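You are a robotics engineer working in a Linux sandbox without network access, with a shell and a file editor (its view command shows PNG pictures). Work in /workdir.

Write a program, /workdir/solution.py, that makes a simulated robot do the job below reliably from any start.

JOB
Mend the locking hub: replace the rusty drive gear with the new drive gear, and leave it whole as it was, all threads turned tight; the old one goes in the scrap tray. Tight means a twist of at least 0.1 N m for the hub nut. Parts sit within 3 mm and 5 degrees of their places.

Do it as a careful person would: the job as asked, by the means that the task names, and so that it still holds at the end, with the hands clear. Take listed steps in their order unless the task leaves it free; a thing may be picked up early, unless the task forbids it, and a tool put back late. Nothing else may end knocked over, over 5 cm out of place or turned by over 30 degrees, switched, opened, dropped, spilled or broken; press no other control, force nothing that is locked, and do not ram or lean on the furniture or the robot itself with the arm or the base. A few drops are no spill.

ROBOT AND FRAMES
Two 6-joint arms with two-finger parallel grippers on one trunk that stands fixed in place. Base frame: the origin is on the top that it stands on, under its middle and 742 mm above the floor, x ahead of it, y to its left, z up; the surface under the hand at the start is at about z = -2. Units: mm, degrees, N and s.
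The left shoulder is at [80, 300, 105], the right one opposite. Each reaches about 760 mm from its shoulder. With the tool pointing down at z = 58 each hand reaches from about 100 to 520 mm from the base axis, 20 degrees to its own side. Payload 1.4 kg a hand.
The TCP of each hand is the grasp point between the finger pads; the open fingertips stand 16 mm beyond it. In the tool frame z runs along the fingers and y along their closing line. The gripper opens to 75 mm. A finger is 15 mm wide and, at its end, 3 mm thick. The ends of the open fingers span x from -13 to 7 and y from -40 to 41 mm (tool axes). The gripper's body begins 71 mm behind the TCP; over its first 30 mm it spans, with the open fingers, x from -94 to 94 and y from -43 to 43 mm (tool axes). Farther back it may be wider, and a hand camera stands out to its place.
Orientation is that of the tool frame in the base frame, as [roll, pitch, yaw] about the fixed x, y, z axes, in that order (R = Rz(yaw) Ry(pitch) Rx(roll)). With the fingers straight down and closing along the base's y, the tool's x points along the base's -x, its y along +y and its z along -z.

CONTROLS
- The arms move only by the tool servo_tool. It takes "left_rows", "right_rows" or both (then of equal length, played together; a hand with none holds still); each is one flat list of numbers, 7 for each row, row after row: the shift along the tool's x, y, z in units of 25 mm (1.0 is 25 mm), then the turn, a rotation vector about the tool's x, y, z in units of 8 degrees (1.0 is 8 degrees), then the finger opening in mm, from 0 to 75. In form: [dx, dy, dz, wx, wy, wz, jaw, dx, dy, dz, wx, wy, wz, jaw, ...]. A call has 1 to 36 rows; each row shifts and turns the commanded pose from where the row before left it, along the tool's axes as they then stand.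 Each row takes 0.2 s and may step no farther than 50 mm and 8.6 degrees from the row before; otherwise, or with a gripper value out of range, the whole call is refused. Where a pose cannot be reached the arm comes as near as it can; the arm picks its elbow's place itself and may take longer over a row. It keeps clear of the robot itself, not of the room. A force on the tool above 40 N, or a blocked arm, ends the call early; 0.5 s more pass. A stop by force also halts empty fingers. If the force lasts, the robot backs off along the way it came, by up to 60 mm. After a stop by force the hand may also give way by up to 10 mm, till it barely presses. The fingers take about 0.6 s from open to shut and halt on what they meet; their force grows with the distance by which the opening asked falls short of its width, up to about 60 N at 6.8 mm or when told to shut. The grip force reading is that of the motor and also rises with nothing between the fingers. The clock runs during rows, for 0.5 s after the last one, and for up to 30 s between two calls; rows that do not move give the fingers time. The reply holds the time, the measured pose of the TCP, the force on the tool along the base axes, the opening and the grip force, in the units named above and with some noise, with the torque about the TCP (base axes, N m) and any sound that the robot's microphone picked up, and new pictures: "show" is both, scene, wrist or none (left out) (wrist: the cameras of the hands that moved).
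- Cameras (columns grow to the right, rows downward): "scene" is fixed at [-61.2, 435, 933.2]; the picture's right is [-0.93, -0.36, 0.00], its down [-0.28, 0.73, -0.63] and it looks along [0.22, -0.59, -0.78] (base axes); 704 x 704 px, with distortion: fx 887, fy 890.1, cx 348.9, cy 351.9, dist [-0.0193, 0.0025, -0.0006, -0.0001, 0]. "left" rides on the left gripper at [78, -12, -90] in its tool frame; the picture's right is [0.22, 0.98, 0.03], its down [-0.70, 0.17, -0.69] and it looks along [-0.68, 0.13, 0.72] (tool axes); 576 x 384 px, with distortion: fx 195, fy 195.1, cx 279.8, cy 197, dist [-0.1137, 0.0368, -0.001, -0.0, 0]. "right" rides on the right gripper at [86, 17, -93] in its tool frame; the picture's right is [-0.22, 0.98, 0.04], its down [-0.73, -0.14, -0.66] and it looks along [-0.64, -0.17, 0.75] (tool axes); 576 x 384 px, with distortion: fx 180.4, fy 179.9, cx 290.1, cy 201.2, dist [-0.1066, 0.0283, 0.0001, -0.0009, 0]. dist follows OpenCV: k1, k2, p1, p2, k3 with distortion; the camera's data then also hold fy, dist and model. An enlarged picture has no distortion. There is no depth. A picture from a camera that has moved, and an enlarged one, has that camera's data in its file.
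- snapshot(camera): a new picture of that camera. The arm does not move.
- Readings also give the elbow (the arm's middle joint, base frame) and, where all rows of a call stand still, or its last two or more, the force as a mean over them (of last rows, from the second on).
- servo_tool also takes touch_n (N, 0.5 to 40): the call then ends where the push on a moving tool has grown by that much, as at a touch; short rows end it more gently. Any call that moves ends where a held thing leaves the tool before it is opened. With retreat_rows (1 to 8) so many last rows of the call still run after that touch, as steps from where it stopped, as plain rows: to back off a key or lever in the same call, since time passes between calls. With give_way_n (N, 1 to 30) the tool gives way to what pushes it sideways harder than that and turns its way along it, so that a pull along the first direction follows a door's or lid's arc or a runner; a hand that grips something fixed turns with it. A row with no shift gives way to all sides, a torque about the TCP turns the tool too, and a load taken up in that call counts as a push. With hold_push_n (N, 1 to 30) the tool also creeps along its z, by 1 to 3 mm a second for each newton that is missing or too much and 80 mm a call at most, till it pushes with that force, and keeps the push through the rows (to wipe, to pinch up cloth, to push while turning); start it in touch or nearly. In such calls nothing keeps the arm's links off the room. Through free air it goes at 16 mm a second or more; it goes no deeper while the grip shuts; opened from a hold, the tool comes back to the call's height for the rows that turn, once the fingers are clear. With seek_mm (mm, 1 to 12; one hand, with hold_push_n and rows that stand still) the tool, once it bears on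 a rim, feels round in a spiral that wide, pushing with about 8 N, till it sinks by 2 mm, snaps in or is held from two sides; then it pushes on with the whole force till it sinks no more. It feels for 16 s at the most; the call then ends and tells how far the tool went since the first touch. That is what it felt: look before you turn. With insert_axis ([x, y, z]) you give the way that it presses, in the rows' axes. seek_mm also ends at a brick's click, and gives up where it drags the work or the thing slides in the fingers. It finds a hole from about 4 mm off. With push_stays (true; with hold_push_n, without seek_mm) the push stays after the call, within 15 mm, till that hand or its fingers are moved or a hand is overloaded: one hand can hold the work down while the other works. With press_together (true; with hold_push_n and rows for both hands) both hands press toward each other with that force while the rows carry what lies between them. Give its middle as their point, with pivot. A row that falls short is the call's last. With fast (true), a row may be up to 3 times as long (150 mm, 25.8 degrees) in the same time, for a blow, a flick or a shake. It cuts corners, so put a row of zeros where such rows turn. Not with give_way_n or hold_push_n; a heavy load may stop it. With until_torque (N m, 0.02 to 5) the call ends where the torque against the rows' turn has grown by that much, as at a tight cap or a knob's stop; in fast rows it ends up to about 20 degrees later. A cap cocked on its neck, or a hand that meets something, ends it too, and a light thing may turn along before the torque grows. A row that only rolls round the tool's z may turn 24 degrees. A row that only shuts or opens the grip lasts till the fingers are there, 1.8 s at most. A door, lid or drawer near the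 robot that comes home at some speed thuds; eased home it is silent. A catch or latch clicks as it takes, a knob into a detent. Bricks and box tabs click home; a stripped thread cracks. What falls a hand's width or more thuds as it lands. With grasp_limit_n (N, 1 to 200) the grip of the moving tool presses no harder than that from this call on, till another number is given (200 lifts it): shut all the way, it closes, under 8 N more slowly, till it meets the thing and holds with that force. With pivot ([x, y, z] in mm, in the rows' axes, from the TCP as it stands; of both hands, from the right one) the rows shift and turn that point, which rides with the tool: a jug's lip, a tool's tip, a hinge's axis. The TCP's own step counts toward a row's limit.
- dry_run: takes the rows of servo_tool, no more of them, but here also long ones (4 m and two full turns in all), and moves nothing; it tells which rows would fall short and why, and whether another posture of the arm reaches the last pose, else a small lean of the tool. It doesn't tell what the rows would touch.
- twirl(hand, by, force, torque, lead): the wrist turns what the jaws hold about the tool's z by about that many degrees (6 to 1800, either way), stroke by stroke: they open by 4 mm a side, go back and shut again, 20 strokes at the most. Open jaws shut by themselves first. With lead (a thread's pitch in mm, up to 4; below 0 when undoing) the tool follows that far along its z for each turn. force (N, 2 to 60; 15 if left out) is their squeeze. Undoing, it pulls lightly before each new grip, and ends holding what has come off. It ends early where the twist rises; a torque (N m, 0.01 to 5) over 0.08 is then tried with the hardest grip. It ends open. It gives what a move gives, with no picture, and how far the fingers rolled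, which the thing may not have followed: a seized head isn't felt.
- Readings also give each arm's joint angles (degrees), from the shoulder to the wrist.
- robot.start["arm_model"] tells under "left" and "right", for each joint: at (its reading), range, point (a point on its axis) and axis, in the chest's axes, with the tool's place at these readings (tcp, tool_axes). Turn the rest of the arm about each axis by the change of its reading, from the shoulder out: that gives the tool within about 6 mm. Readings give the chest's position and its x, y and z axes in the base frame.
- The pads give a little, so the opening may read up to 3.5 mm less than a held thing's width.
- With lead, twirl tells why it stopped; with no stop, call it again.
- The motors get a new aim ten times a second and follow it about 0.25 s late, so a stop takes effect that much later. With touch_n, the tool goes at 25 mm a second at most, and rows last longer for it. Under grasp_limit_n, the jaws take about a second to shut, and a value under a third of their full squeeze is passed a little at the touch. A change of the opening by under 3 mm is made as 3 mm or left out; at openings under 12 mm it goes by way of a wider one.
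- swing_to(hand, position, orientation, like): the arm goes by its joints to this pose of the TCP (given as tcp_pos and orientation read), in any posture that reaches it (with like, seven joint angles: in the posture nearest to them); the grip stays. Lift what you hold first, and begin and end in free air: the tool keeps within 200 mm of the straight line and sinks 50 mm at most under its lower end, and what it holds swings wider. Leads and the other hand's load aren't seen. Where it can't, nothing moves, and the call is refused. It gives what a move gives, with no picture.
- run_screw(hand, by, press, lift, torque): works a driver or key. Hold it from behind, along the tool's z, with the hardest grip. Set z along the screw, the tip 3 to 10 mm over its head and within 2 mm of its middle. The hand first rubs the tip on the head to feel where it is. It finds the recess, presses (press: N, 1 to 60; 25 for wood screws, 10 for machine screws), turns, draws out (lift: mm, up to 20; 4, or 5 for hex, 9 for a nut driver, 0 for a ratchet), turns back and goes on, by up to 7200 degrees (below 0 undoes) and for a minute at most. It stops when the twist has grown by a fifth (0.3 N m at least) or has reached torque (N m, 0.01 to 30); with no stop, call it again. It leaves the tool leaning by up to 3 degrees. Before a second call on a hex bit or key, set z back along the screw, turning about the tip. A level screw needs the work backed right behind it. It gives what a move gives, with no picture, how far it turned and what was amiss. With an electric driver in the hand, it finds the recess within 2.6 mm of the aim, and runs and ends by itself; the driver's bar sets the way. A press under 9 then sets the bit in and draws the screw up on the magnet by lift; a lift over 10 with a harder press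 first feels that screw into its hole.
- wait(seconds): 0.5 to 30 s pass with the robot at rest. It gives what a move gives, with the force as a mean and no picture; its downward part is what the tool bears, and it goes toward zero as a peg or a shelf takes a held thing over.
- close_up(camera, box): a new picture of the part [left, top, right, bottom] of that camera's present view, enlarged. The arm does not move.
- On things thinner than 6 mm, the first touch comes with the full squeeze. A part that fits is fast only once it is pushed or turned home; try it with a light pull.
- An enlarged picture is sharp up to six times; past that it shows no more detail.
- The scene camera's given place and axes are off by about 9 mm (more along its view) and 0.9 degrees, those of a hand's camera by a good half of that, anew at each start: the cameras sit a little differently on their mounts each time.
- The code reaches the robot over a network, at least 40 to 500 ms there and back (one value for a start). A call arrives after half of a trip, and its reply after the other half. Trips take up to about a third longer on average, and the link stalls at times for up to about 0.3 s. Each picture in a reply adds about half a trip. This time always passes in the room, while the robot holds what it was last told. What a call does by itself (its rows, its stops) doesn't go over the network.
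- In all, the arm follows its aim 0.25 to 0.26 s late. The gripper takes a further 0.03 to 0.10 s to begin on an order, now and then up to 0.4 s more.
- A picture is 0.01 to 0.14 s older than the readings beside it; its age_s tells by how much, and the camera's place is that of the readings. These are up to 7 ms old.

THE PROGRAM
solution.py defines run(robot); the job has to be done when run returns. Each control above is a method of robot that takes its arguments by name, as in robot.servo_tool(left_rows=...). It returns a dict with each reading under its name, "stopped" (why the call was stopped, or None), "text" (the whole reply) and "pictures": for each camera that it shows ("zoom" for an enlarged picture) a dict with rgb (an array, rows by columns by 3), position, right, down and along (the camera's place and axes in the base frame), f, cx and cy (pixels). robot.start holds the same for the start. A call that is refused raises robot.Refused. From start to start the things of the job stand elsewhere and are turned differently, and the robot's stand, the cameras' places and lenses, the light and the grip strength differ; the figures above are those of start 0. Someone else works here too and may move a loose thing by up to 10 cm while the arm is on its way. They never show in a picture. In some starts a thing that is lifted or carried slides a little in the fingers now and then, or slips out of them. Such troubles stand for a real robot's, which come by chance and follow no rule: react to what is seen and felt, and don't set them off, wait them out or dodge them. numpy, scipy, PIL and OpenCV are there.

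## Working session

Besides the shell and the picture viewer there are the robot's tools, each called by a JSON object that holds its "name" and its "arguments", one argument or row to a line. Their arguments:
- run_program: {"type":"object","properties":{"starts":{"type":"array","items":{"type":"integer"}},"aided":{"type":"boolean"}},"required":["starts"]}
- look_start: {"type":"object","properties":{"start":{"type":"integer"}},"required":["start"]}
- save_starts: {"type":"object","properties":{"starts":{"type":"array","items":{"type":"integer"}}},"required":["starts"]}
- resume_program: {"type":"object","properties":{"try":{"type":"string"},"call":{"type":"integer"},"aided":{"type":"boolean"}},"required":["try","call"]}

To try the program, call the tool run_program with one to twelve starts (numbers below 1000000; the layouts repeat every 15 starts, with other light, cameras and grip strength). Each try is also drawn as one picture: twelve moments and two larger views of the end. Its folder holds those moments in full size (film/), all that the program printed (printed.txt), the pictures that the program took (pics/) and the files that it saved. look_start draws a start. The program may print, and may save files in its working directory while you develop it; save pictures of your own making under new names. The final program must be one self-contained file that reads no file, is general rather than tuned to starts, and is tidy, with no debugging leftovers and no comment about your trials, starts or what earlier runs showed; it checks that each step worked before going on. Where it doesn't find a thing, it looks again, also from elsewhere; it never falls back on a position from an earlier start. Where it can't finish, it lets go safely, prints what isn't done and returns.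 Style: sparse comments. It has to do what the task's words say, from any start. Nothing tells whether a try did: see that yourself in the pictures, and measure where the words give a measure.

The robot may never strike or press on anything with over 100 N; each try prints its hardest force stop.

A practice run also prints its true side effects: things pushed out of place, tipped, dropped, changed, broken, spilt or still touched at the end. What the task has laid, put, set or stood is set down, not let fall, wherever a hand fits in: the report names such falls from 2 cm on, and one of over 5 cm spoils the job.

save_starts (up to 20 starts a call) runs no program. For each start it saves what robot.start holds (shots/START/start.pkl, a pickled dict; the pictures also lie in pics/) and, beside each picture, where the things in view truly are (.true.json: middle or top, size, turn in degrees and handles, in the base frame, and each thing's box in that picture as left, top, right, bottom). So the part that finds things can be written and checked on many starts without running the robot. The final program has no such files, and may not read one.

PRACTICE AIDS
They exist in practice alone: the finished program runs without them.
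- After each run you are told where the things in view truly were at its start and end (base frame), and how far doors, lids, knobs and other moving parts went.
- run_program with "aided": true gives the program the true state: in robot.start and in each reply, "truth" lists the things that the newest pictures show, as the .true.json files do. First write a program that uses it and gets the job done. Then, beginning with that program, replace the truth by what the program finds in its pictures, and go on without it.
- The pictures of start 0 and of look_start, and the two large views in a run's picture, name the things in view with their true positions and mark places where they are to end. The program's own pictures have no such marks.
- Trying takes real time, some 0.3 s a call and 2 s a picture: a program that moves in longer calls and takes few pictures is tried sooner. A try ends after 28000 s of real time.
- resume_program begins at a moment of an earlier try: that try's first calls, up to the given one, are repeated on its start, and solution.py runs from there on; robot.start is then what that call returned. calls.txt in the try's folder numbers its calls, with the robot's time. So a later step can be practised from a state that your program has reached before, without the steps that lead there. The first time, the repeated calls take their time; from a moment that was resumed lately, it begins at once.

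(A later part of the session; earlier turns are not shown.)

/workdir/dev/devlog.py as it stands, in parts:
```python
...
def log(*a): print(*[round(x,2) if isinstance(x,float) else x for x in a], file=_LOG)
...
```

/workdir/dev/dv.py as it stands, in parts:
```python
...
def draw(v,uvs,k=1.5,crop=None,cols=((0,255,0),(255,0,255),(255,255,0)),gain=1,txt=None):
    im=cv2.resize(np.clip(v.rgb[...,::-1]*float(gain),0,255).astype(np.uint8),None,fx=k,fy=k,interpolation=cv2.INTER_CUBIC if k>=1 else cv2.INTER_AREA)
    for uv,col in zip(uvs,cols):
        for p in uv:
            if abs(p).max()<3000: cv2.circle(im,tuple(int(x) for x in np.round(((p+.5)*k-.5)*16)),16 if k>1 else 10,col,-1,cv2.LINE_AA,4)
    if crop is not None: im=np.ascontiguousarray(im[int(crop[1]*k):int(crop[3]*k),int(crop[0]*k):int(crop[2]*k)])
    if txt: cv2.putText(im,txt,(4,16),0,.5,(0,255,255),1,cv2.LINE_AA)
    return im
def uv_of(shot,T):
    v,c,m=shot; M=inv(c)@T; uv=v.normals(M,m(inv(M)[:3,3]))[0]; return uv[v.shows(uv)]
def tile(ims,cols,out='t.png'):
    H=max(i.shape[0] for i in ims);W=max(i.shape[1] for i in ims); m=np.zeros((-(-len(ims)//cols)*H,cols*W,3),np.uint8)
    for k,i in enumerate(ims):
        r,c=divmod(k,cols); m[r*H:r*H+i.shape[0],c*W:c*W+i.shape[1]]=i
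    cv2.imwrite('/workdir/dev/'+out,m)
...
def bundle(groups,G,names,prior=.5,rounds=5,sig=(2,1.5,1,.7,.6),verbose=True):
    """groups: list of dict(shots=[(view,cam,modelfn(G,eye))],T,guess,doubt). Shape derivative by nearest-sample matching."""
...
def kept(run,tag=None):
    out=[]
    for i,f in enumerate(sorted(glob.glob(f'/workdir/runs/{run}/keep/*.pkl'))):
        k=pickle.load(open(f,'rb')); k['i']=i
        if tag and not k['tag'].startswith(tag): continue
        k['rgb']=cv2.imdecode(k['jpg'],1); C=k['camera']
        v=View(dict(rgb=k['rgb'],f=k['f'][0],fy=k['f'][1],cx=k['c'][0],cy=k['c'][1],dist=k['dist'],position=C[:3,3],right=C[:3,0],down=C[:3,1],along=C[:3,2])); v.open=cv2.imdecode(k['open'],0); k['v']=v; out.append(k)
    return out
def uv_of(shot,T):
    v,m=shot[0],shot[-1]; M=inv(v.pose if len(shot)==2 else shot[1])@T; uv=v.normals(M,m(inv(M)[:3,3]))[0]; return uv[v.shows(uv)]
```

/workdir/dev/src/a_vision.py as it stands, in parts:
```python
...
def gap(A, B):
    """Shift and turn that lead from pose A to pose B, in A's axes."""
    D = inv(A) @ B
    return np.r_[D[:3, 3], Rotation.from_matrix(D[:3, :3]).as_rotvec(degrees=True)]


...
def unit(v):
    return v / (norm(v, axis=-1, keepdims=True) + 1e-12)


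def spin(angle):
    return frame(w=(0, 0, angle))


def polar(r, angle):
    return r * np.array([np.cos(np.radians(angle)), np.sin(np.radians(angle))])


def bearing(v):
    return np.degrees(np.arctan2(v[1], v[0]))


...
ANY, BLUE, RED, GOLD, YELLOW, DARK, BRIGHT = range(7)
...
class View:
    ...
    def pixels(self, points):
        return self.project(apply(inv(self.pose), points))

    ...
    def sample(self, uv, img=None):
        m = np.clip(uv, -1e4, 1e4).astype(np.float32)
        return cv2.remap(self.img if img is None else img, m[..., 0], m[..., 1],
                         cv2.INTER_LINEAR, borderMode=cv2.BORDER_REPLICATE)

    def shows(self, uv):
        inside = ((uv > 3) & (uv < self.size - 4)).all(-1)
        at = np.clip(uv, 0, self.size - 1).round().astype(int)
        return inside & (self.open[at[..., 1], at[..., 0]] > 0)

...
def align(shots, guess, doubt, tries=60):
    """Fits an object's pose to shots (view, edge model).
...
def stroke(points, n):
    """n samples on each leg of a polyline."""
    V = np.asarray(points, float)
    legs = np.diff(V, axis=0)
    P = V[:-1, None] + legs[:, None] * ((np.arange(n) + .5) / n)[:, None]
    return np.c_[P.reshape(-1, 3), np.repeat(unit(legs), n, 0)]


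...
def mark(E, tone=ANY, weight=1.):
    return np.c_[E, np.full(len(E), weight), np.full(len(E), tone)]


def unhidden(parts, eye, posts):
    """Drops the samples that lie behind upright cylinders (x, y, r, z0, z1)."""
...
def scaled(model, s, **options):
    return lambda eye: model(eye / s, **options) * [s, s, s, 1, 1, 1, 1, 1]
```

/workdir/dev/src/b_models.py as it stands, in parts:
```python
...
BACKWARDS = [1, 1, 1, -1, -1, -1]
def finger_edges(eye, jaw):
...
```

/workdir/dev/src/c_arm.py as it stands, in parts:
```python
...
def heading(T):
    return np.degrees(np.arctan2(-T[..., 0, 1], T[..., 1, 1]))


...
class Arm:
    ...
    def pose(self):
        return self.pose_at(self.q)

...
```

View /workdir/dev/t.png

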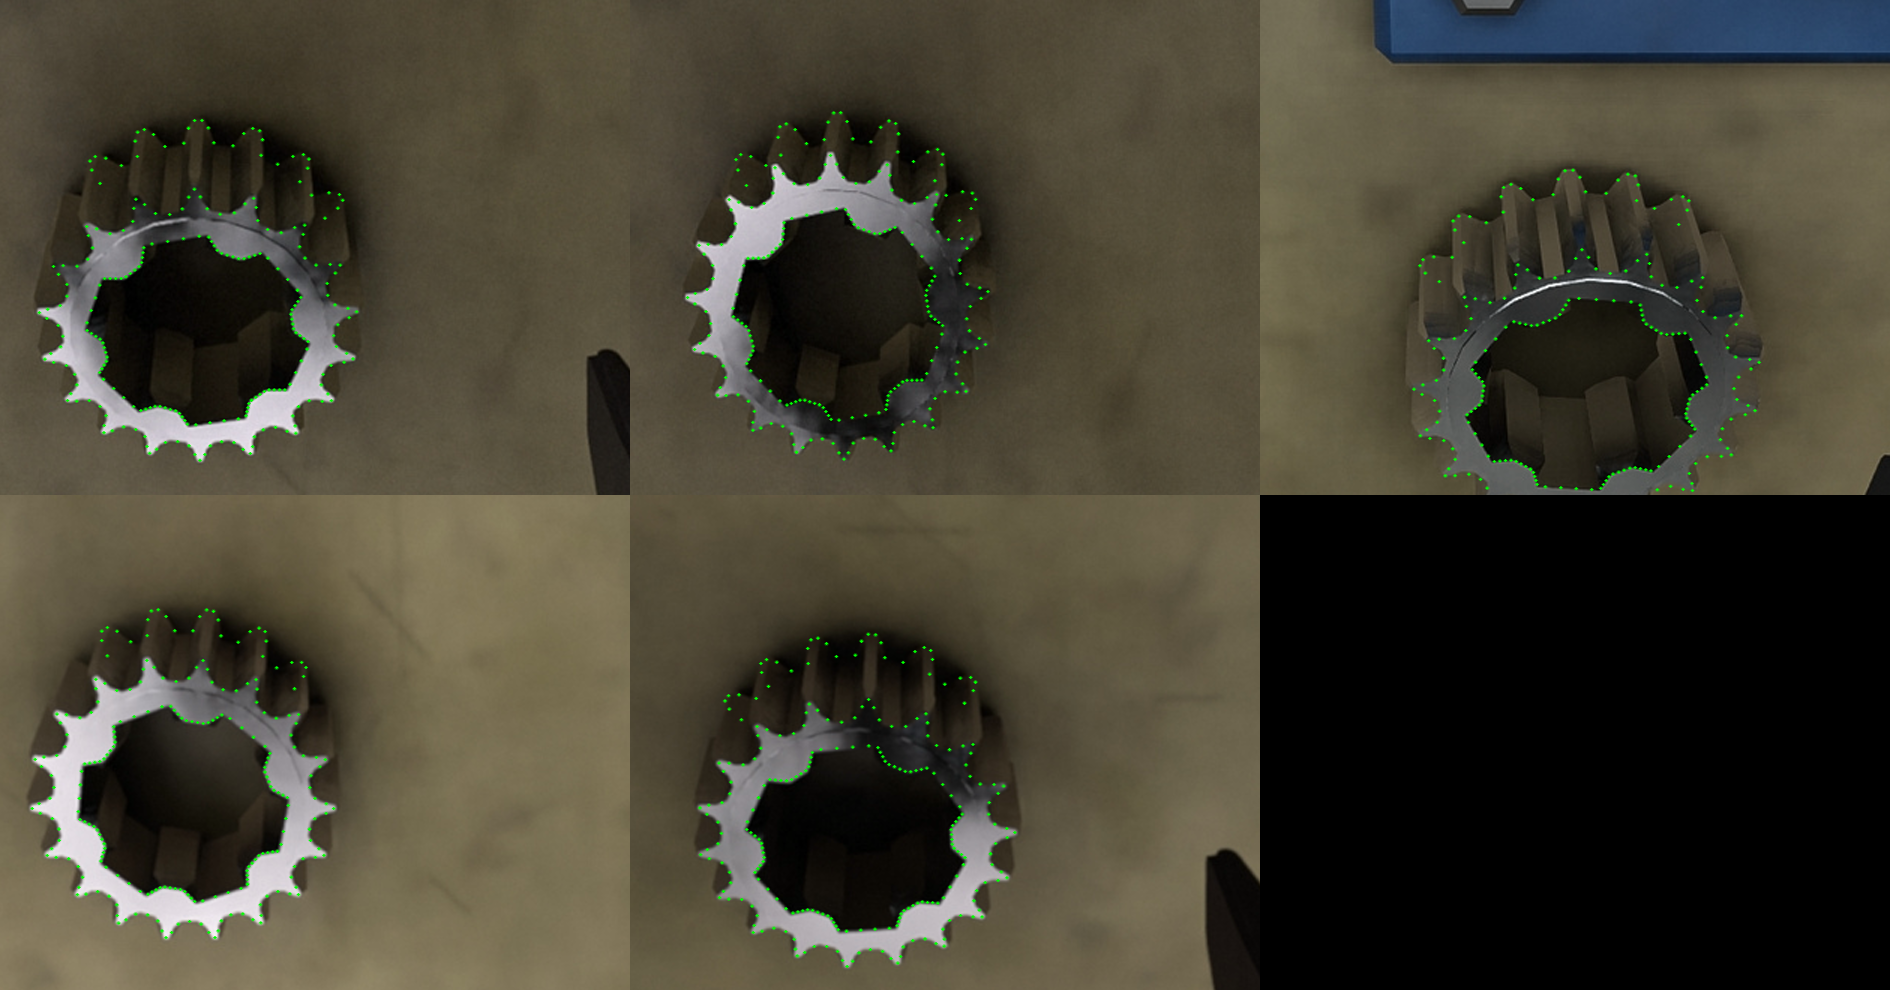

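```bash
cd /workdir/dev && cat > fitspring2.py <<'E'
from dv import *
K=kept('013_start0','open')[1:]
G=dict(R=18,w=1.2,z=92.7,p=3.8)
N=56
def spring(g,eye):
    a=np.arange(-N,1)*22.5; V=np.c_[polar(g['R'],a).T,g['z']+g['p']*a/360]; E=stroke(V,3); wire=stroke(V,7)[:,:3]-eye
    side=np.c_[g['w']*unit(np.cross(E[:,3:],eye-E[:,:3])),0*E[:,3:]]
    rays=unit(np.vstack([E+1.5*side,E-1.5*side])[:,:3]-eye)
    bare=((wire**2).sum(1)-(rays@wire.T)**2).min(1)>(1.3*g['w'])**2
    return unhidden([mark(np.vstack([E+side,(E-side)*BACKWARDS])[bare],YELLOW)],eye,[(0,0,14,50,92)])
for k in K:
    C=inv(k['hub'])@k['v'].pose; C[:3,3]/=k['s']; k['v'].pose=C
m=spring
for N,p in((40,5.3),(72,3),(64,3.3),(56,3.8)):
    G=dict(R=18,w=1.2,z=92.7,p=p)
    fs=[align([(k['v'],lambda e:m(G,e)) for k in K],spin(a),[.7,.7,1.5,.01,.01,5],20) for a in (90,270)]
    f=max(fs,key=lambda f:f.share); print(N,[round(f.share,2) for f in fs],gap(np.eye(4),f.pose))
    G['z']+=f.pose[2,3]; f.pose[2,3]=0
    g=dict(shots=[(k['v'],k['v'].pose,m) for k in K],T=f.pose,guess=f.pose,doubt=[1,1,.001,.001,.001,3])
    bundle([g],G,list(G),prior=1,rounds=6,sig=(3,2,2,1,.7),verbose=False); print(gap(np.eye(4),g['T']),[round(align([(k['v'],lambda e:m(G,e))],g['T'],[.5]*6).share,2) for k in K])
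ims=[draw(k['v'],[uv_of((k['v'],lambda e:m(G,e)),g['T'])],1.6,(170,90,410,320)) for k in K[::2]+K[-1:]]
for st in (0,2,10,20):
    for k in kept(f'014_start{st}','tray')[:1]+kept(f'014_start{st}','stray'): ims.append(draw(k['v'],[],384/k['rgb'].shape[1]))
tile(ims,4)
E
time python3 fitspring2.py
```

```text
40 [np.float64(0.37), np.float64(0.36)] [ 0.45 -0.19  0.85  0.    0.   90.8 ]
{'R': 18.02, 'w': 1.47, 'z': 92.63, 'p': 2.04}
[ 0.06  0.05  0.    0.    0.   89.97] [np.float64(0.56), np.float64(0.67), np.float64(0.6), np.float64(0.61), np.float64(0.63), np.float64(0.58)]
72 [np.float64(0.45), np.float64(0.36)] [ 0.36 -0.02  0.53  0.    0.   90.3 ]
{'R': 18.01, 'w': 1.55, 'z': 92.84, 'p': 2.83}
[ 0.02  0.02  0.    0.    0.   90.12] [np.float64(0.74), np.float64(0.83), np.float64(0.74), np.float64(0.77), np.float64(0.64), np.float64(0.71)]
64 [np.float64(0.49), np.float64(0.36)] [-0.11  0.    1.31  0.    0.   89.8 ]
{'R': 18.02, 'w': 1.54, 'z': 92.84, 'p': 2.82}
[ 0.02  0.03 -0.    0.    0.   90.16] [np.float64(0.66), np.float64(0.79), np.float64(0.66), np.float64(0.75), np.float64(0.64), np.float64(0.63)]
56 [np.float64(0.41), np.float64(0.36)] [ 0.42 -0.04  0.63  0.    0.   90.21]
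{'R': 18.0, 'w': 1.6, 'z': 93.0, 'p': 3.75}
[-0.06  0.03  0.    0.    0.   89.99] [np.float64(0.66), np.float64(0.72), np.float64(0.67), np.float64(0.7), np.float64(0.62), np.float64(0.59)]
real	0m2.415s
user	0m2.308s
sys	0m0.095s
```

View /workdir/dev/t.png

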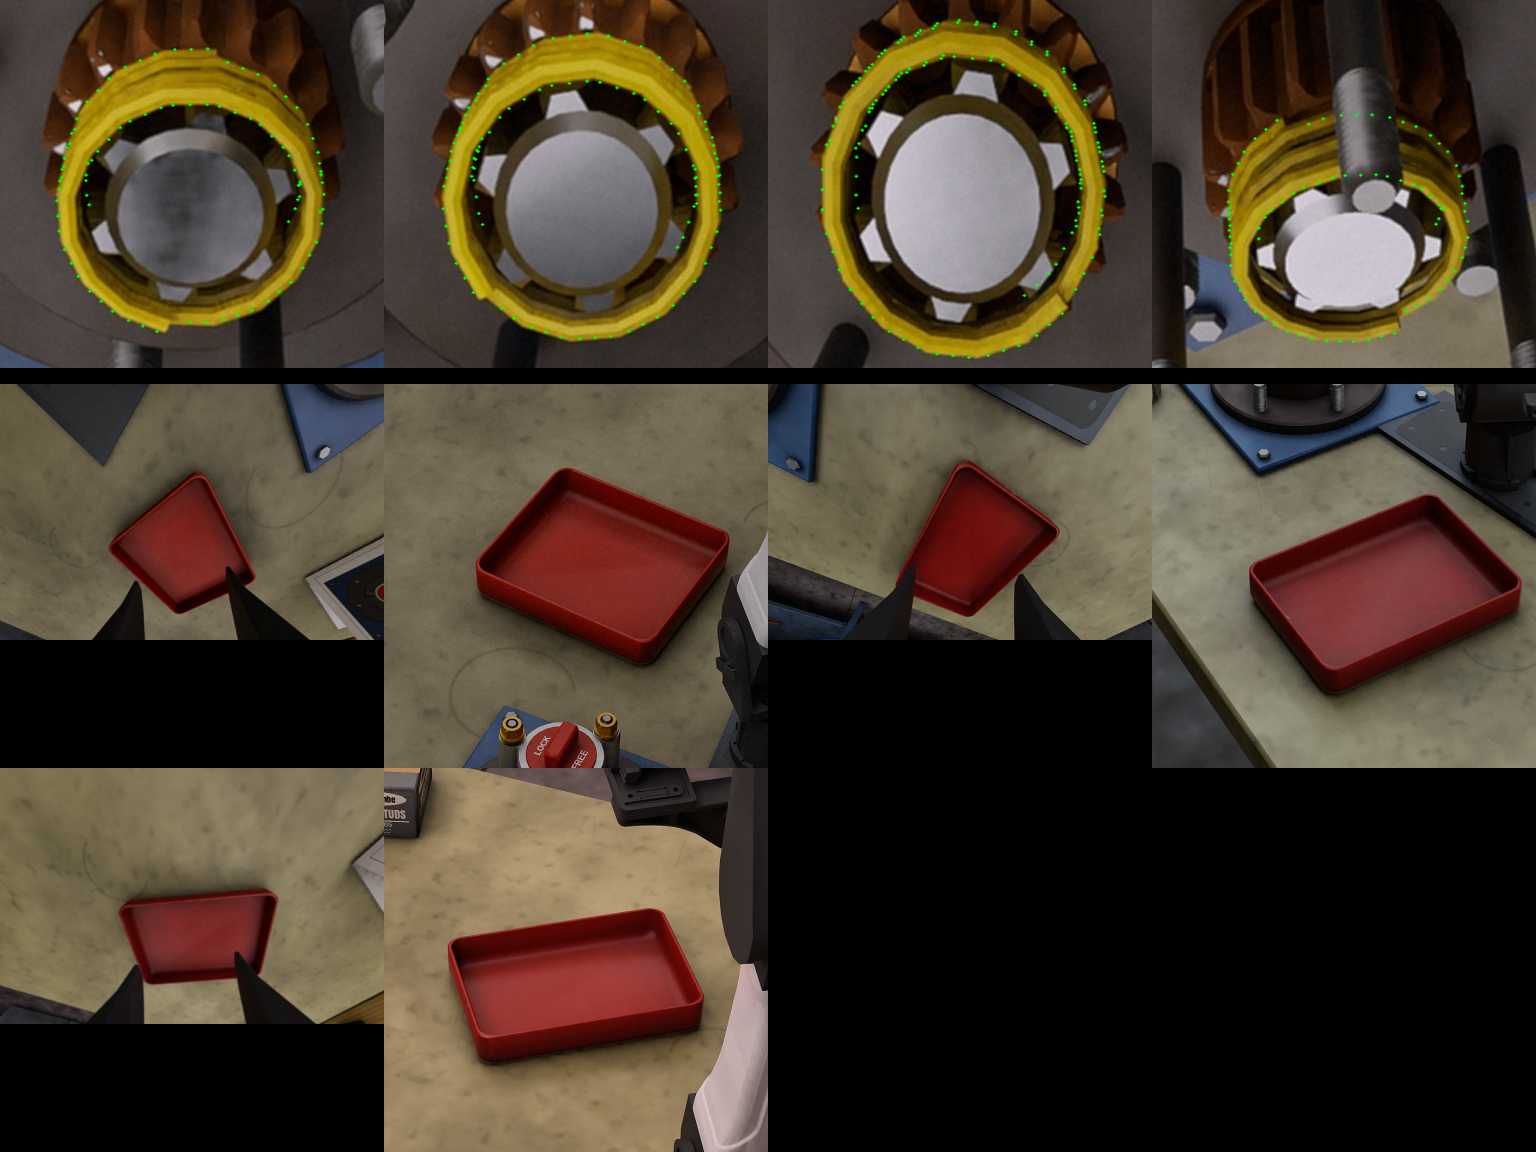

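```bash
cd /workdir/dev && cat > t8.py <<'E'
from dv import *
ims=[]
for st in (1,3,8,14):
    K=kept(f'014_start{st}','look')
    for k in [K[i] for i in (0,1,2,3,4,6)]: ims.append(draw(k['v'],[],.55))
tile(ims,6)
E
python3 t8.py
```

```text
(no output)
```

View /workdir/dev/t.png

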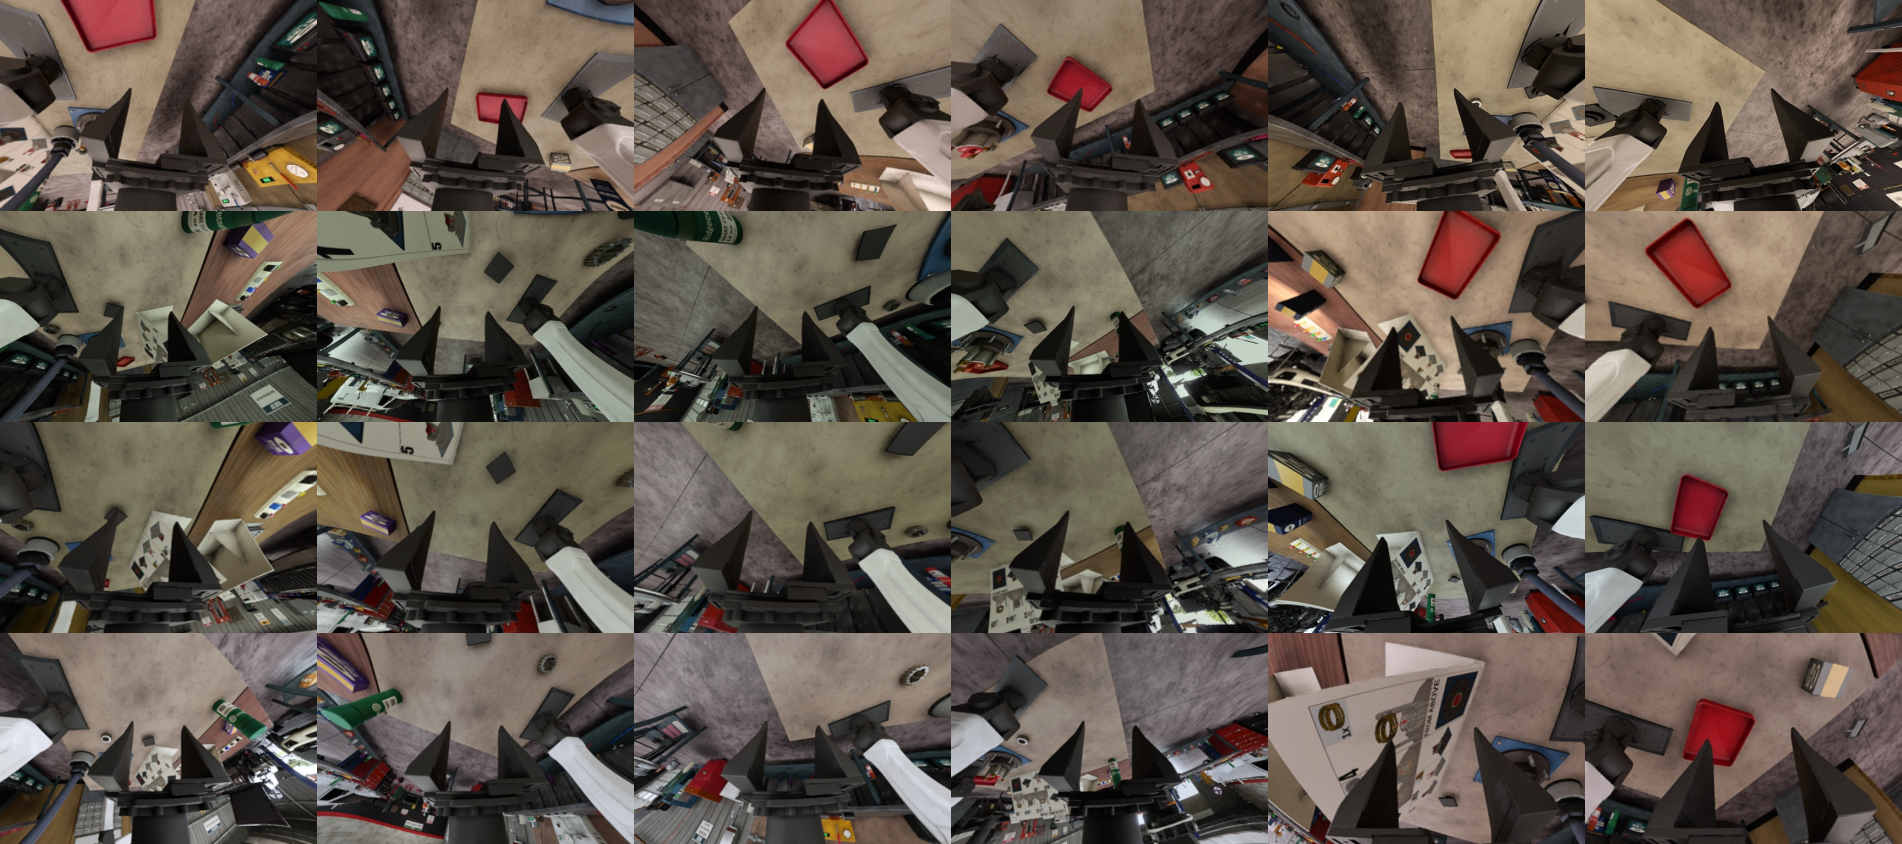

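```bash
cd /workdir/dev && cat > t9.py <<'E'
from dv import *
def chroma(img):
    l=np.log(img+6); return np.stack([l[...,0]-l[...,1],(l[...,0]+l[...,1])/2-l[...,2]],-1)
def bare(v,level=0):
    c=chroma(cv2.GaussianBlur(v.img,(0,0),1.3))
    P=np.stack(np.meshgrid(np.arange(0,320,8.),np.arange(-520,521,8.),level),-1).reshape(-1,3); uv=v.pixels(P); ok=v.shows(uv)&(norm(P-v.pose[:3,3],axis=1)<2.2*v.pose[2,3])
    S=v.sample(uv[None,ok],c)[0]; L=v.sample(uv[None,ok])[0].mean(1)
    S=S[::max(1,len(S)//600)];L=L[::max(1,len(L)//600)]
    votes=(norm(S[:,None]-S,axis=2)<.04)@(L*np.clip(S[:,1],.02,.2)); ref=S[np.argmax(votes)]; ref=np.median(S[norm(S-ref,axis=1)<.06],0)
    d=norm((c-ref)/(.06,.085),axis=2)
    light=np.log(cv2.GaussianBlur(v.img,(0,0),1).sum(2)+30); g=np.hypot(*np.gradient(light))
    m=((d<1)&(g<.06)&(v.open>0)).astype(np.uint8)
    n,lab,st,_=cv2.connectedComponentsWithStats(1-m); m[st[lab,4]<30]=1
    m=cv2.morphologyEx(m,cv2.MORPH_OPEN,np.ones((5,5)))
    n,lab,st,_=cv2.connectedComponentsWithStats(m); m[st[lab,4]<800]=0
    return m,ref
if __name__=='__main__':
  ims=[]
  for st in (0,1,2,3,8,10,14,20):
    K=kept(f'014_start{st}','look')+kept(f'014_start{st}','scene'); refs=[]
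    for k in [K[i] for i in (0,1,3,4,5,6,8)]:
        m,ref=bare(k['v']); refs.append(ref); k['v'].rgb=k['v'].rgb.copy(); k['v'].rgb[m>0,2]=200
        ims.append(draw(k['v'],[],180/k['rgb'].shape[0]))
    print(st,np.ravel(refs))
  tile(ims,7)
E
python3 t9.py
```

```text
0 [-0.01  0.26 -0.01  0.27 -0.01  0.23  0.13  0.31  0.13  0.33  0.13  0.33  0.08  0.25]
1 [0.13 0.24 0.13 0.24 0.14 0.27 0.12 0.28 0.11 0.28 0.12 0.28 0.09 0.3 ]
2 [0.17 0.41 0.16 0.41 0.16 0.37 0.14 0.29 0.14 0.3  0.14 0.3  0.17 0.29]
3 [0.06 0.22 0.06 0.21 0.05 0.2  0.16 0.26 0.17 0.28 0.16 0.28 0.2  0.27]
8 [0.04 0.26 0.04 0.26 0.04 0.24 0.02 0.18 0.02 0.2  0.02 0.19 0.01 0.19]
10 [0.07 0.28 0.07 0.28 0.08 0.33 0.03 0.21 0.03 0.2  0.03 0.21 0.01 0.16]
14 [0.1  0.14 0.11 0.15 0.09 0.11 0.18 0.17 0.18 0.17 0.18 0.18 0.16 0.21]
20 [0.01 0.27 0.01 0.27 0.01 0.23 0.05 0.25 0.05 0.26 0.05 0.27 0.14 0.35]
```

View /workdir/dev/t.png

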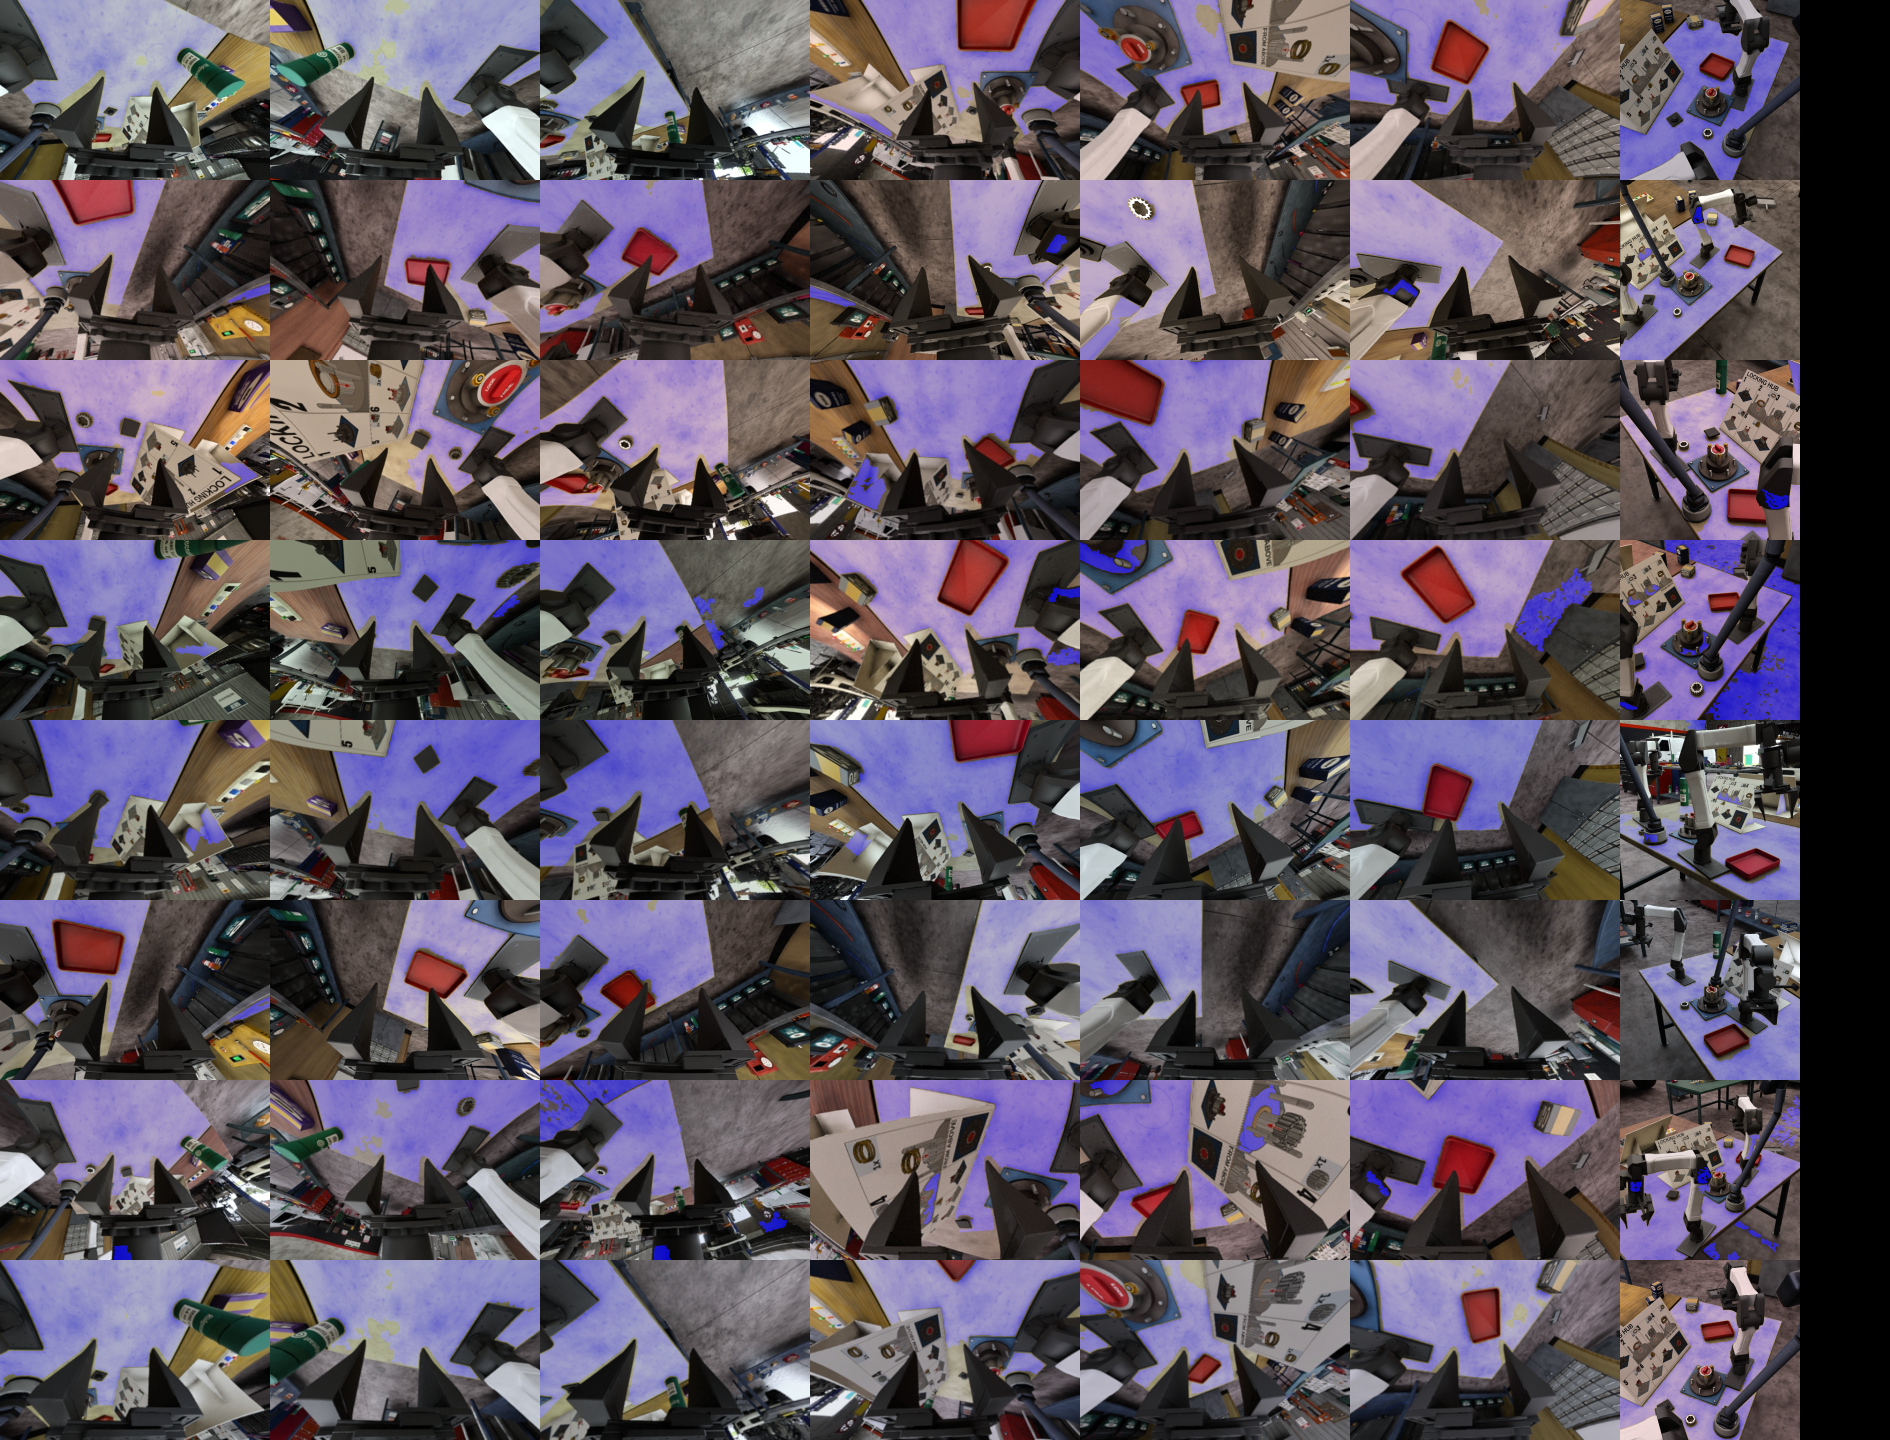

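```bash
cd /workdir/runs/013_start0 && grep -n -B6 -A2 "^lowered" log.txt | cut -c1-150 | sed -n '1,9p;31,40p'; grep -n "^stroke" log.txt | sed -n '1,2p' | cut -c1-120; grep -A7 -m3 "^stroke" log.txt | tail -8 | cut -c1-160
```

```text
102-   #90 se r 30  t=185 p=303.0,-301.1,60.1 o=179.2,-1.5,-177.8 F=-0.3,-0.2,0.8 T=0.02,0.01,0.08 j=11.8 g=25.9
103-   #91 se r 3  t=186 p=302.4,-300.7,25.9 o=179.2,-1.4,-178.0 F=-0.2,-0.8,0.7 T=-0.06,0.0,0.05 j=11.8 g=26.4
104-   #92 se r 2  t=187 p=303.2,-299.8,20.2 o=178.9,-1.4,-178.2 F=-0.3,-0.2,1.0 T=-0.03,0.03,-0.02 j=11.8 g=26.4
105-   #93 se r 4  t=189 p=303.3,-299.2,16.8 o=179.0,-1.2,-177.9 F=0.5,-0.6,5.4 T=0.0,-0.01,0.02 j=11.8 g=26.3
106-   #94 se r 4  t=190 p=303.3,-299.5,16.6 o=179.0,-1.1,-178.0 F=1.1,0.1,8.8 T=-0.03,0.0,0.02 j=11.8 g=25.9
107-   #95 se r 2  t=191 p=303.1,-300.0,16.9 o=179.0,-1.1,-178.1 F=1.1,1.3,2.8 T=-0.03,-0.02,0.01 j=11.8 g=25.7
108:lowered -3.69
109-   #96 se r 1 grasp_=200 t=192 p=303.4,-299.8,16.8 o=179.0,-1.0,-178.0 F=0.8,-0.3,0.2 T=-0.01,0.05,0.01 j=21.7 g=0.0
110-   #97 se r 5  t=194 p=302.6,-299.6,38.2 o=179.0,-1.3,-178.0 F=-0.6,-0.2,-0.6 T=0.01,-0.02,-0.03 j=21.7 g=0.0
448-measure cap 0.73 [ 0.08 -0.83 -1.62 -0.38  0.1  -2.1 ]
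449-   #406 se r 32  t=781 p=41.0,-512.2,116.9 o=178.9,11.3,90.4 F=-0.1,-0.5,-1.9 T=0.05,0.01,-0.03 j=11.0 g=60.2 !!  stops so far: 3, the hardest at 
450-   #407 se r 4  t=782 p=43.1,-511.2,80.3 o=178.9,11.1,90.5 F=-0.3,1.4,-3.5 T=0.01,-0.02,0.01 j=11.0 g=60.0 !!  stops so far: 3, the hardest at 40 
451-   #408 se r 9  t=785 p=42.8,-515.8,78.2 o=178.6,11.8,90.5 F=0.0,0.2,-2.9 T=0.02,-0.01,0.03 j=11.0 g=59.9 !!  stops so far: 3, the hardest at 40 N
452-   #409 se r 23  t=790 p=42.1,-516.7,78.8 o=178.8,12.1,90.4 F=0.0,1.0,-2.8 T=0.03,0.04,0.01 j=11.0 g=59.9 !!  stops so far: 3, the hardest at 40 N
453-   #410 se r 12  t=793 p=-6.8,-495.5,83.0 o=177.7,12.9,81.1 F=-0.5,-0.1,-1.8 T=0.03,0.01,-0.01 j=11.0 g=59.9 !!  stops so far: 3, the hardest at 4
454:lowered 9.94
455-   #411 se r 1 grasp_=200 t=794 p=-6.4,-495.7,83.4 o=177.8,13.0,81.1 F=-0.7,-0.5,-0.6 T=-0.01,0.01,0.02 j=21.0 g=0.0 !!  stops so far: 3, the hard
456-   #412 se r 6  t=796 p=-48.7,-468.7,110.7 o=176.7,13.4,70.9 F=0.4,0.5,-0.2 T=0.03,-0.01,-0.02 j=21.0 g=0.0 !!  stops so far: 3, the hardest at 40
25:stroke 106.4 3.5 -54.02 129.98 -10.38 ([211.0, -169.0, 106.0], -41.0)
32:stroke 106.4 3.5 -54.02 129.98 -50.27 ([211.0, -169.0, 107.0], 98.0)
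stroke 107.09 3.5 -54.02 129.98 -50.07 ([211.0, -169.0, 107.0], -81.0)
   #34 se r 16 fast=True t=58 p=210.6,-171.2,121.1 o=-178.5,-1.6,131.9 F=0.9,1.2,1.1 T=-0.01,-0.02,0.0 j=22.7 g=0.1
measure nut 0.67 [ 0.21  0.8   0.06  0.02  0.1  -1.14]
   #36 se r 2  t=59 p=210.1,-169.5,121.2 o=-178.6,-1.9,131.7 F=0.7,-0.2,0.5 T=-0.01,0.01,0.02 j=22.7 g=0.1
   #37 se r 1 grasp_=30 t=61 p=209.9,-169.4,121.9 o=-178.8,-1.7,131.7 F=0.8,0.0,1.5 T=0.04,-0.04,-0.01 j=11.8 g=26.1
   #38 se r 27  t=67 p=212.9,-167.6,120.8 o=178.4,1.4,-48.1 F=0.1,1.2,0.8 T=0.04,-0.03,-0.05 j=11.8 g=26.2
   #39 se r 1 grasp_=200 t=68 p=212.9,-168.2,120.4 o=178.3,1.4,-47.5 F=1.0,1.5,-0.1 T=0.05,-0.01,0.02 j=22.7 g=0.0
stroke 107.78 3.5 -54.02 129.98 -50.17 ([211.0, -169.0, 108.0], 99.0)
```

```bash
cd /workdir/runs && cat 0*/log.txt 2>/dev/null | grep -o '!!.*' | sed 's/stops so far[^N]*N//; s/[0-9.-]\+/#/g' | sort | uniq -c | sort -rn | cut -c1-330 | head -12; sed -n '440,447p' 013_start0/log.txt | cut -c1-125
```

```text
    152 !!  
      2 !! stopped in row # (right hand): the force on the tool passed its limit at # N (the readings are from after the stop); the commanded pose is now the measured one  stopped in row # (right hand): the force on the tool passed its limit at # N (the readings are from after the stop); the commanded pose is now the measured on
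      2 !!  right hand out of reach, approached as far as the arm can: row # (row #: joint # at its end (# is at the shoulder); short by # mm and # degrees) 
      1 !! stopped in row # (right hand): the arm was blocked (hand on something outside); the commanded pose is now the measured one  stopped in row # (right hand): the arm was blocked (hand on something outside); the commanded pose is now the measured one
   #394 se r 3  t=761 p=180.0,-176.4,117.2 o=179.8,12.6,-100.5 F=-0.7,0.3,-0.5 T=0.0,0.01,-0.01 j=25.7 g=0.1 !!  stops so far
   #395 se r 3  t=763 p=180.1,-176.4,117.3 o=179.7,12.7,-100.7 F=-0.5,-0.4,-0.6 T=-0.04,0.01,-0.03 j=25.7 g=0.1 !!  stops so 
   #396 se r 1 grasp_=200 t=764 p=178.0,-176.1,117.1 o=179.3,12.8,-96.2 F=-0.6,-0.8,0.3 T=0.02,0.07,0.83 j=11.6 g=59.6 !!  st
   #397 se r 6  t=766 p=178.2,-176.2,126.6 o=179.1,11.9,-95.7 F=-1.7,0.1,-7.2 T=-0.11,-0.05,0.87 j=11.4 g=60.8 !!  stops so f
measure cap 0.68 [ 0.94  0.81  0.42  0.93 -0.42 -2.05]
   #400 se r 9  t=769 p=178.7,-176.4,150.6 o=178.7,11.5,-95.8 F=-1.4,-0.5,-9.2 T=-0.01,-0.12,0.95 j=11.3 g=60.0 !!  stops so 
measure cap 0.68 [ 0.27  0.76 -0.04  0.64 -0.27 -0.17]
   #403 se r 10  t=772 p=181.4,-173.7,187.7 o=178.9,12.3,-100.2 F=-0.7,-0.1,-2.5 T=-0.03,-0.01,0.03 j=11.0 g=59.4 !!  stops s
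```

```bash
cd /workdir/dev && sed -n '428,439p' ../runs/013_start0/log.txt | cut -c1-110; cat > t8.py <<'E'
from dv import *
K=kept('013_start0','cap'); ims=[]
for k in K:
    print(k['call'],gap(k['hub'],k['fit']),heading(k['pose'])-bearing(k['fit'][:2,0]),[(t['yaw'],t['tilt']) for t in k['truth'] if t['name']=='hub cap'])
    v=k['v']; v.open[:]=1
    ims.append(draw(v,[uv_of((v,scaled(cap_edges,k['s'])),k['fit']),uv_of((v,lambda e:finger_edges(e,k['jaw'])),k['pose'])],1.3))
tile(ims,2)
E
python3 t8.py
```

```text
sight 0.85 [ 2.46 -1.71 -0.01  0.36  0.37 -0.01]
measure cap 0.68 [ 0.53 -0.15 -0.21 -0.07  0.16  0.13]
   #384 se r 3  t=748 p=182.7,-174.2,134.9 o=-179.6,13.2,-100.9 F=0.5,0.7,0.2 T=0.0,0.03,-0.02 j=25.7 g=0.1 !!
   #385 se r 3  t=750 p=182.2,-174.7,135.2 o=-179.8,13.2,-100.6 F=-0.6,1.3,-0.2 T=-0.01,-0.02,-0.01 j=25.7 g=0
   #386 se r 3  t=751 p=181.3,-174.9,135.3 o=-179.9,13.0,-100.9 F=0.3,-0.7,-0.8 T=-0.02,0.03,-0.02 j=25.7 g=0.
   #387 se r 3  t=752 p=180.7,-175.4,136.2 o=-180.0,13.1,-100.7 F=-1.2,0.0,-1.8 T=-0.01,-0.04,0.03 j=25.7 g=0.
   #388 se r 3  t=754 p=180.9,-175.7,136.1 o=-180.0,13.1,-100.7 F=0.1,0.5,-0.5 T=0.02,-0.01,-0.02 j=25.7 g=0.1
   #389 se r 3  t=755 p=180.5,-175.7,135.5 o=179.8,12.6,-100.9 F=-0.9,-0.6,-0.3 T=0.0,-0.01,-0.04 j=25.7 g=0.1
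   #390 se r 3  t=756 p=182.8,-174.5,117.3 o=-179.6,13.2,-101.0 F=1.1,0.7,0.9 T=0.01,0.02,-0.02 j=25.7 g=0.0 !
   #391 se r 3  t=757 p=182.5,-174.8,117.4 o=-179.8,13.4,-100.8 F=0.8,0.4,0.5 T=0.0,0.0,0.02 j=25.7 g=0.0 !!  
   #392 se r 3  t=759 p=181.3,-175.9,117.6 o=-179.8,12.9,-101.0 F=-0.3,-0.6,0.8 T=0.01,-0.07,-0.02 j=25.7 g=0.
   #393 se r 3  t=760 p=179.8,-176.4,117.3 o=179.5,12.8,-100.6 F=-0.9,-0.6,-1.6 T=-0.04,-0.02,-0.01 j=25.7 g=0
383 [ 0.53 -0.15 50.44 -0.07  0.16  0.13] 81.1394187451756 [(-95.0, 0)]
398 [ 1.24 -0.5  60.17 -0.05 -0.06 -1.38] 87.83433394237754 [(-96.0, 0)]
401 [ 1.37 -0.54 84.02  0.18  0.06 -1.57] 88.0058673364347 [(-96.0, 0)]
404 [  4.55   2.38 119.67   0.73  -0.02  -8.11] 90.10385398290168 [(-103.0, 0)]
413 [-162.48 -355.09   16.16    0.98    4.57  172.16] -278.5586191368689 [(77.0, 0)]
```

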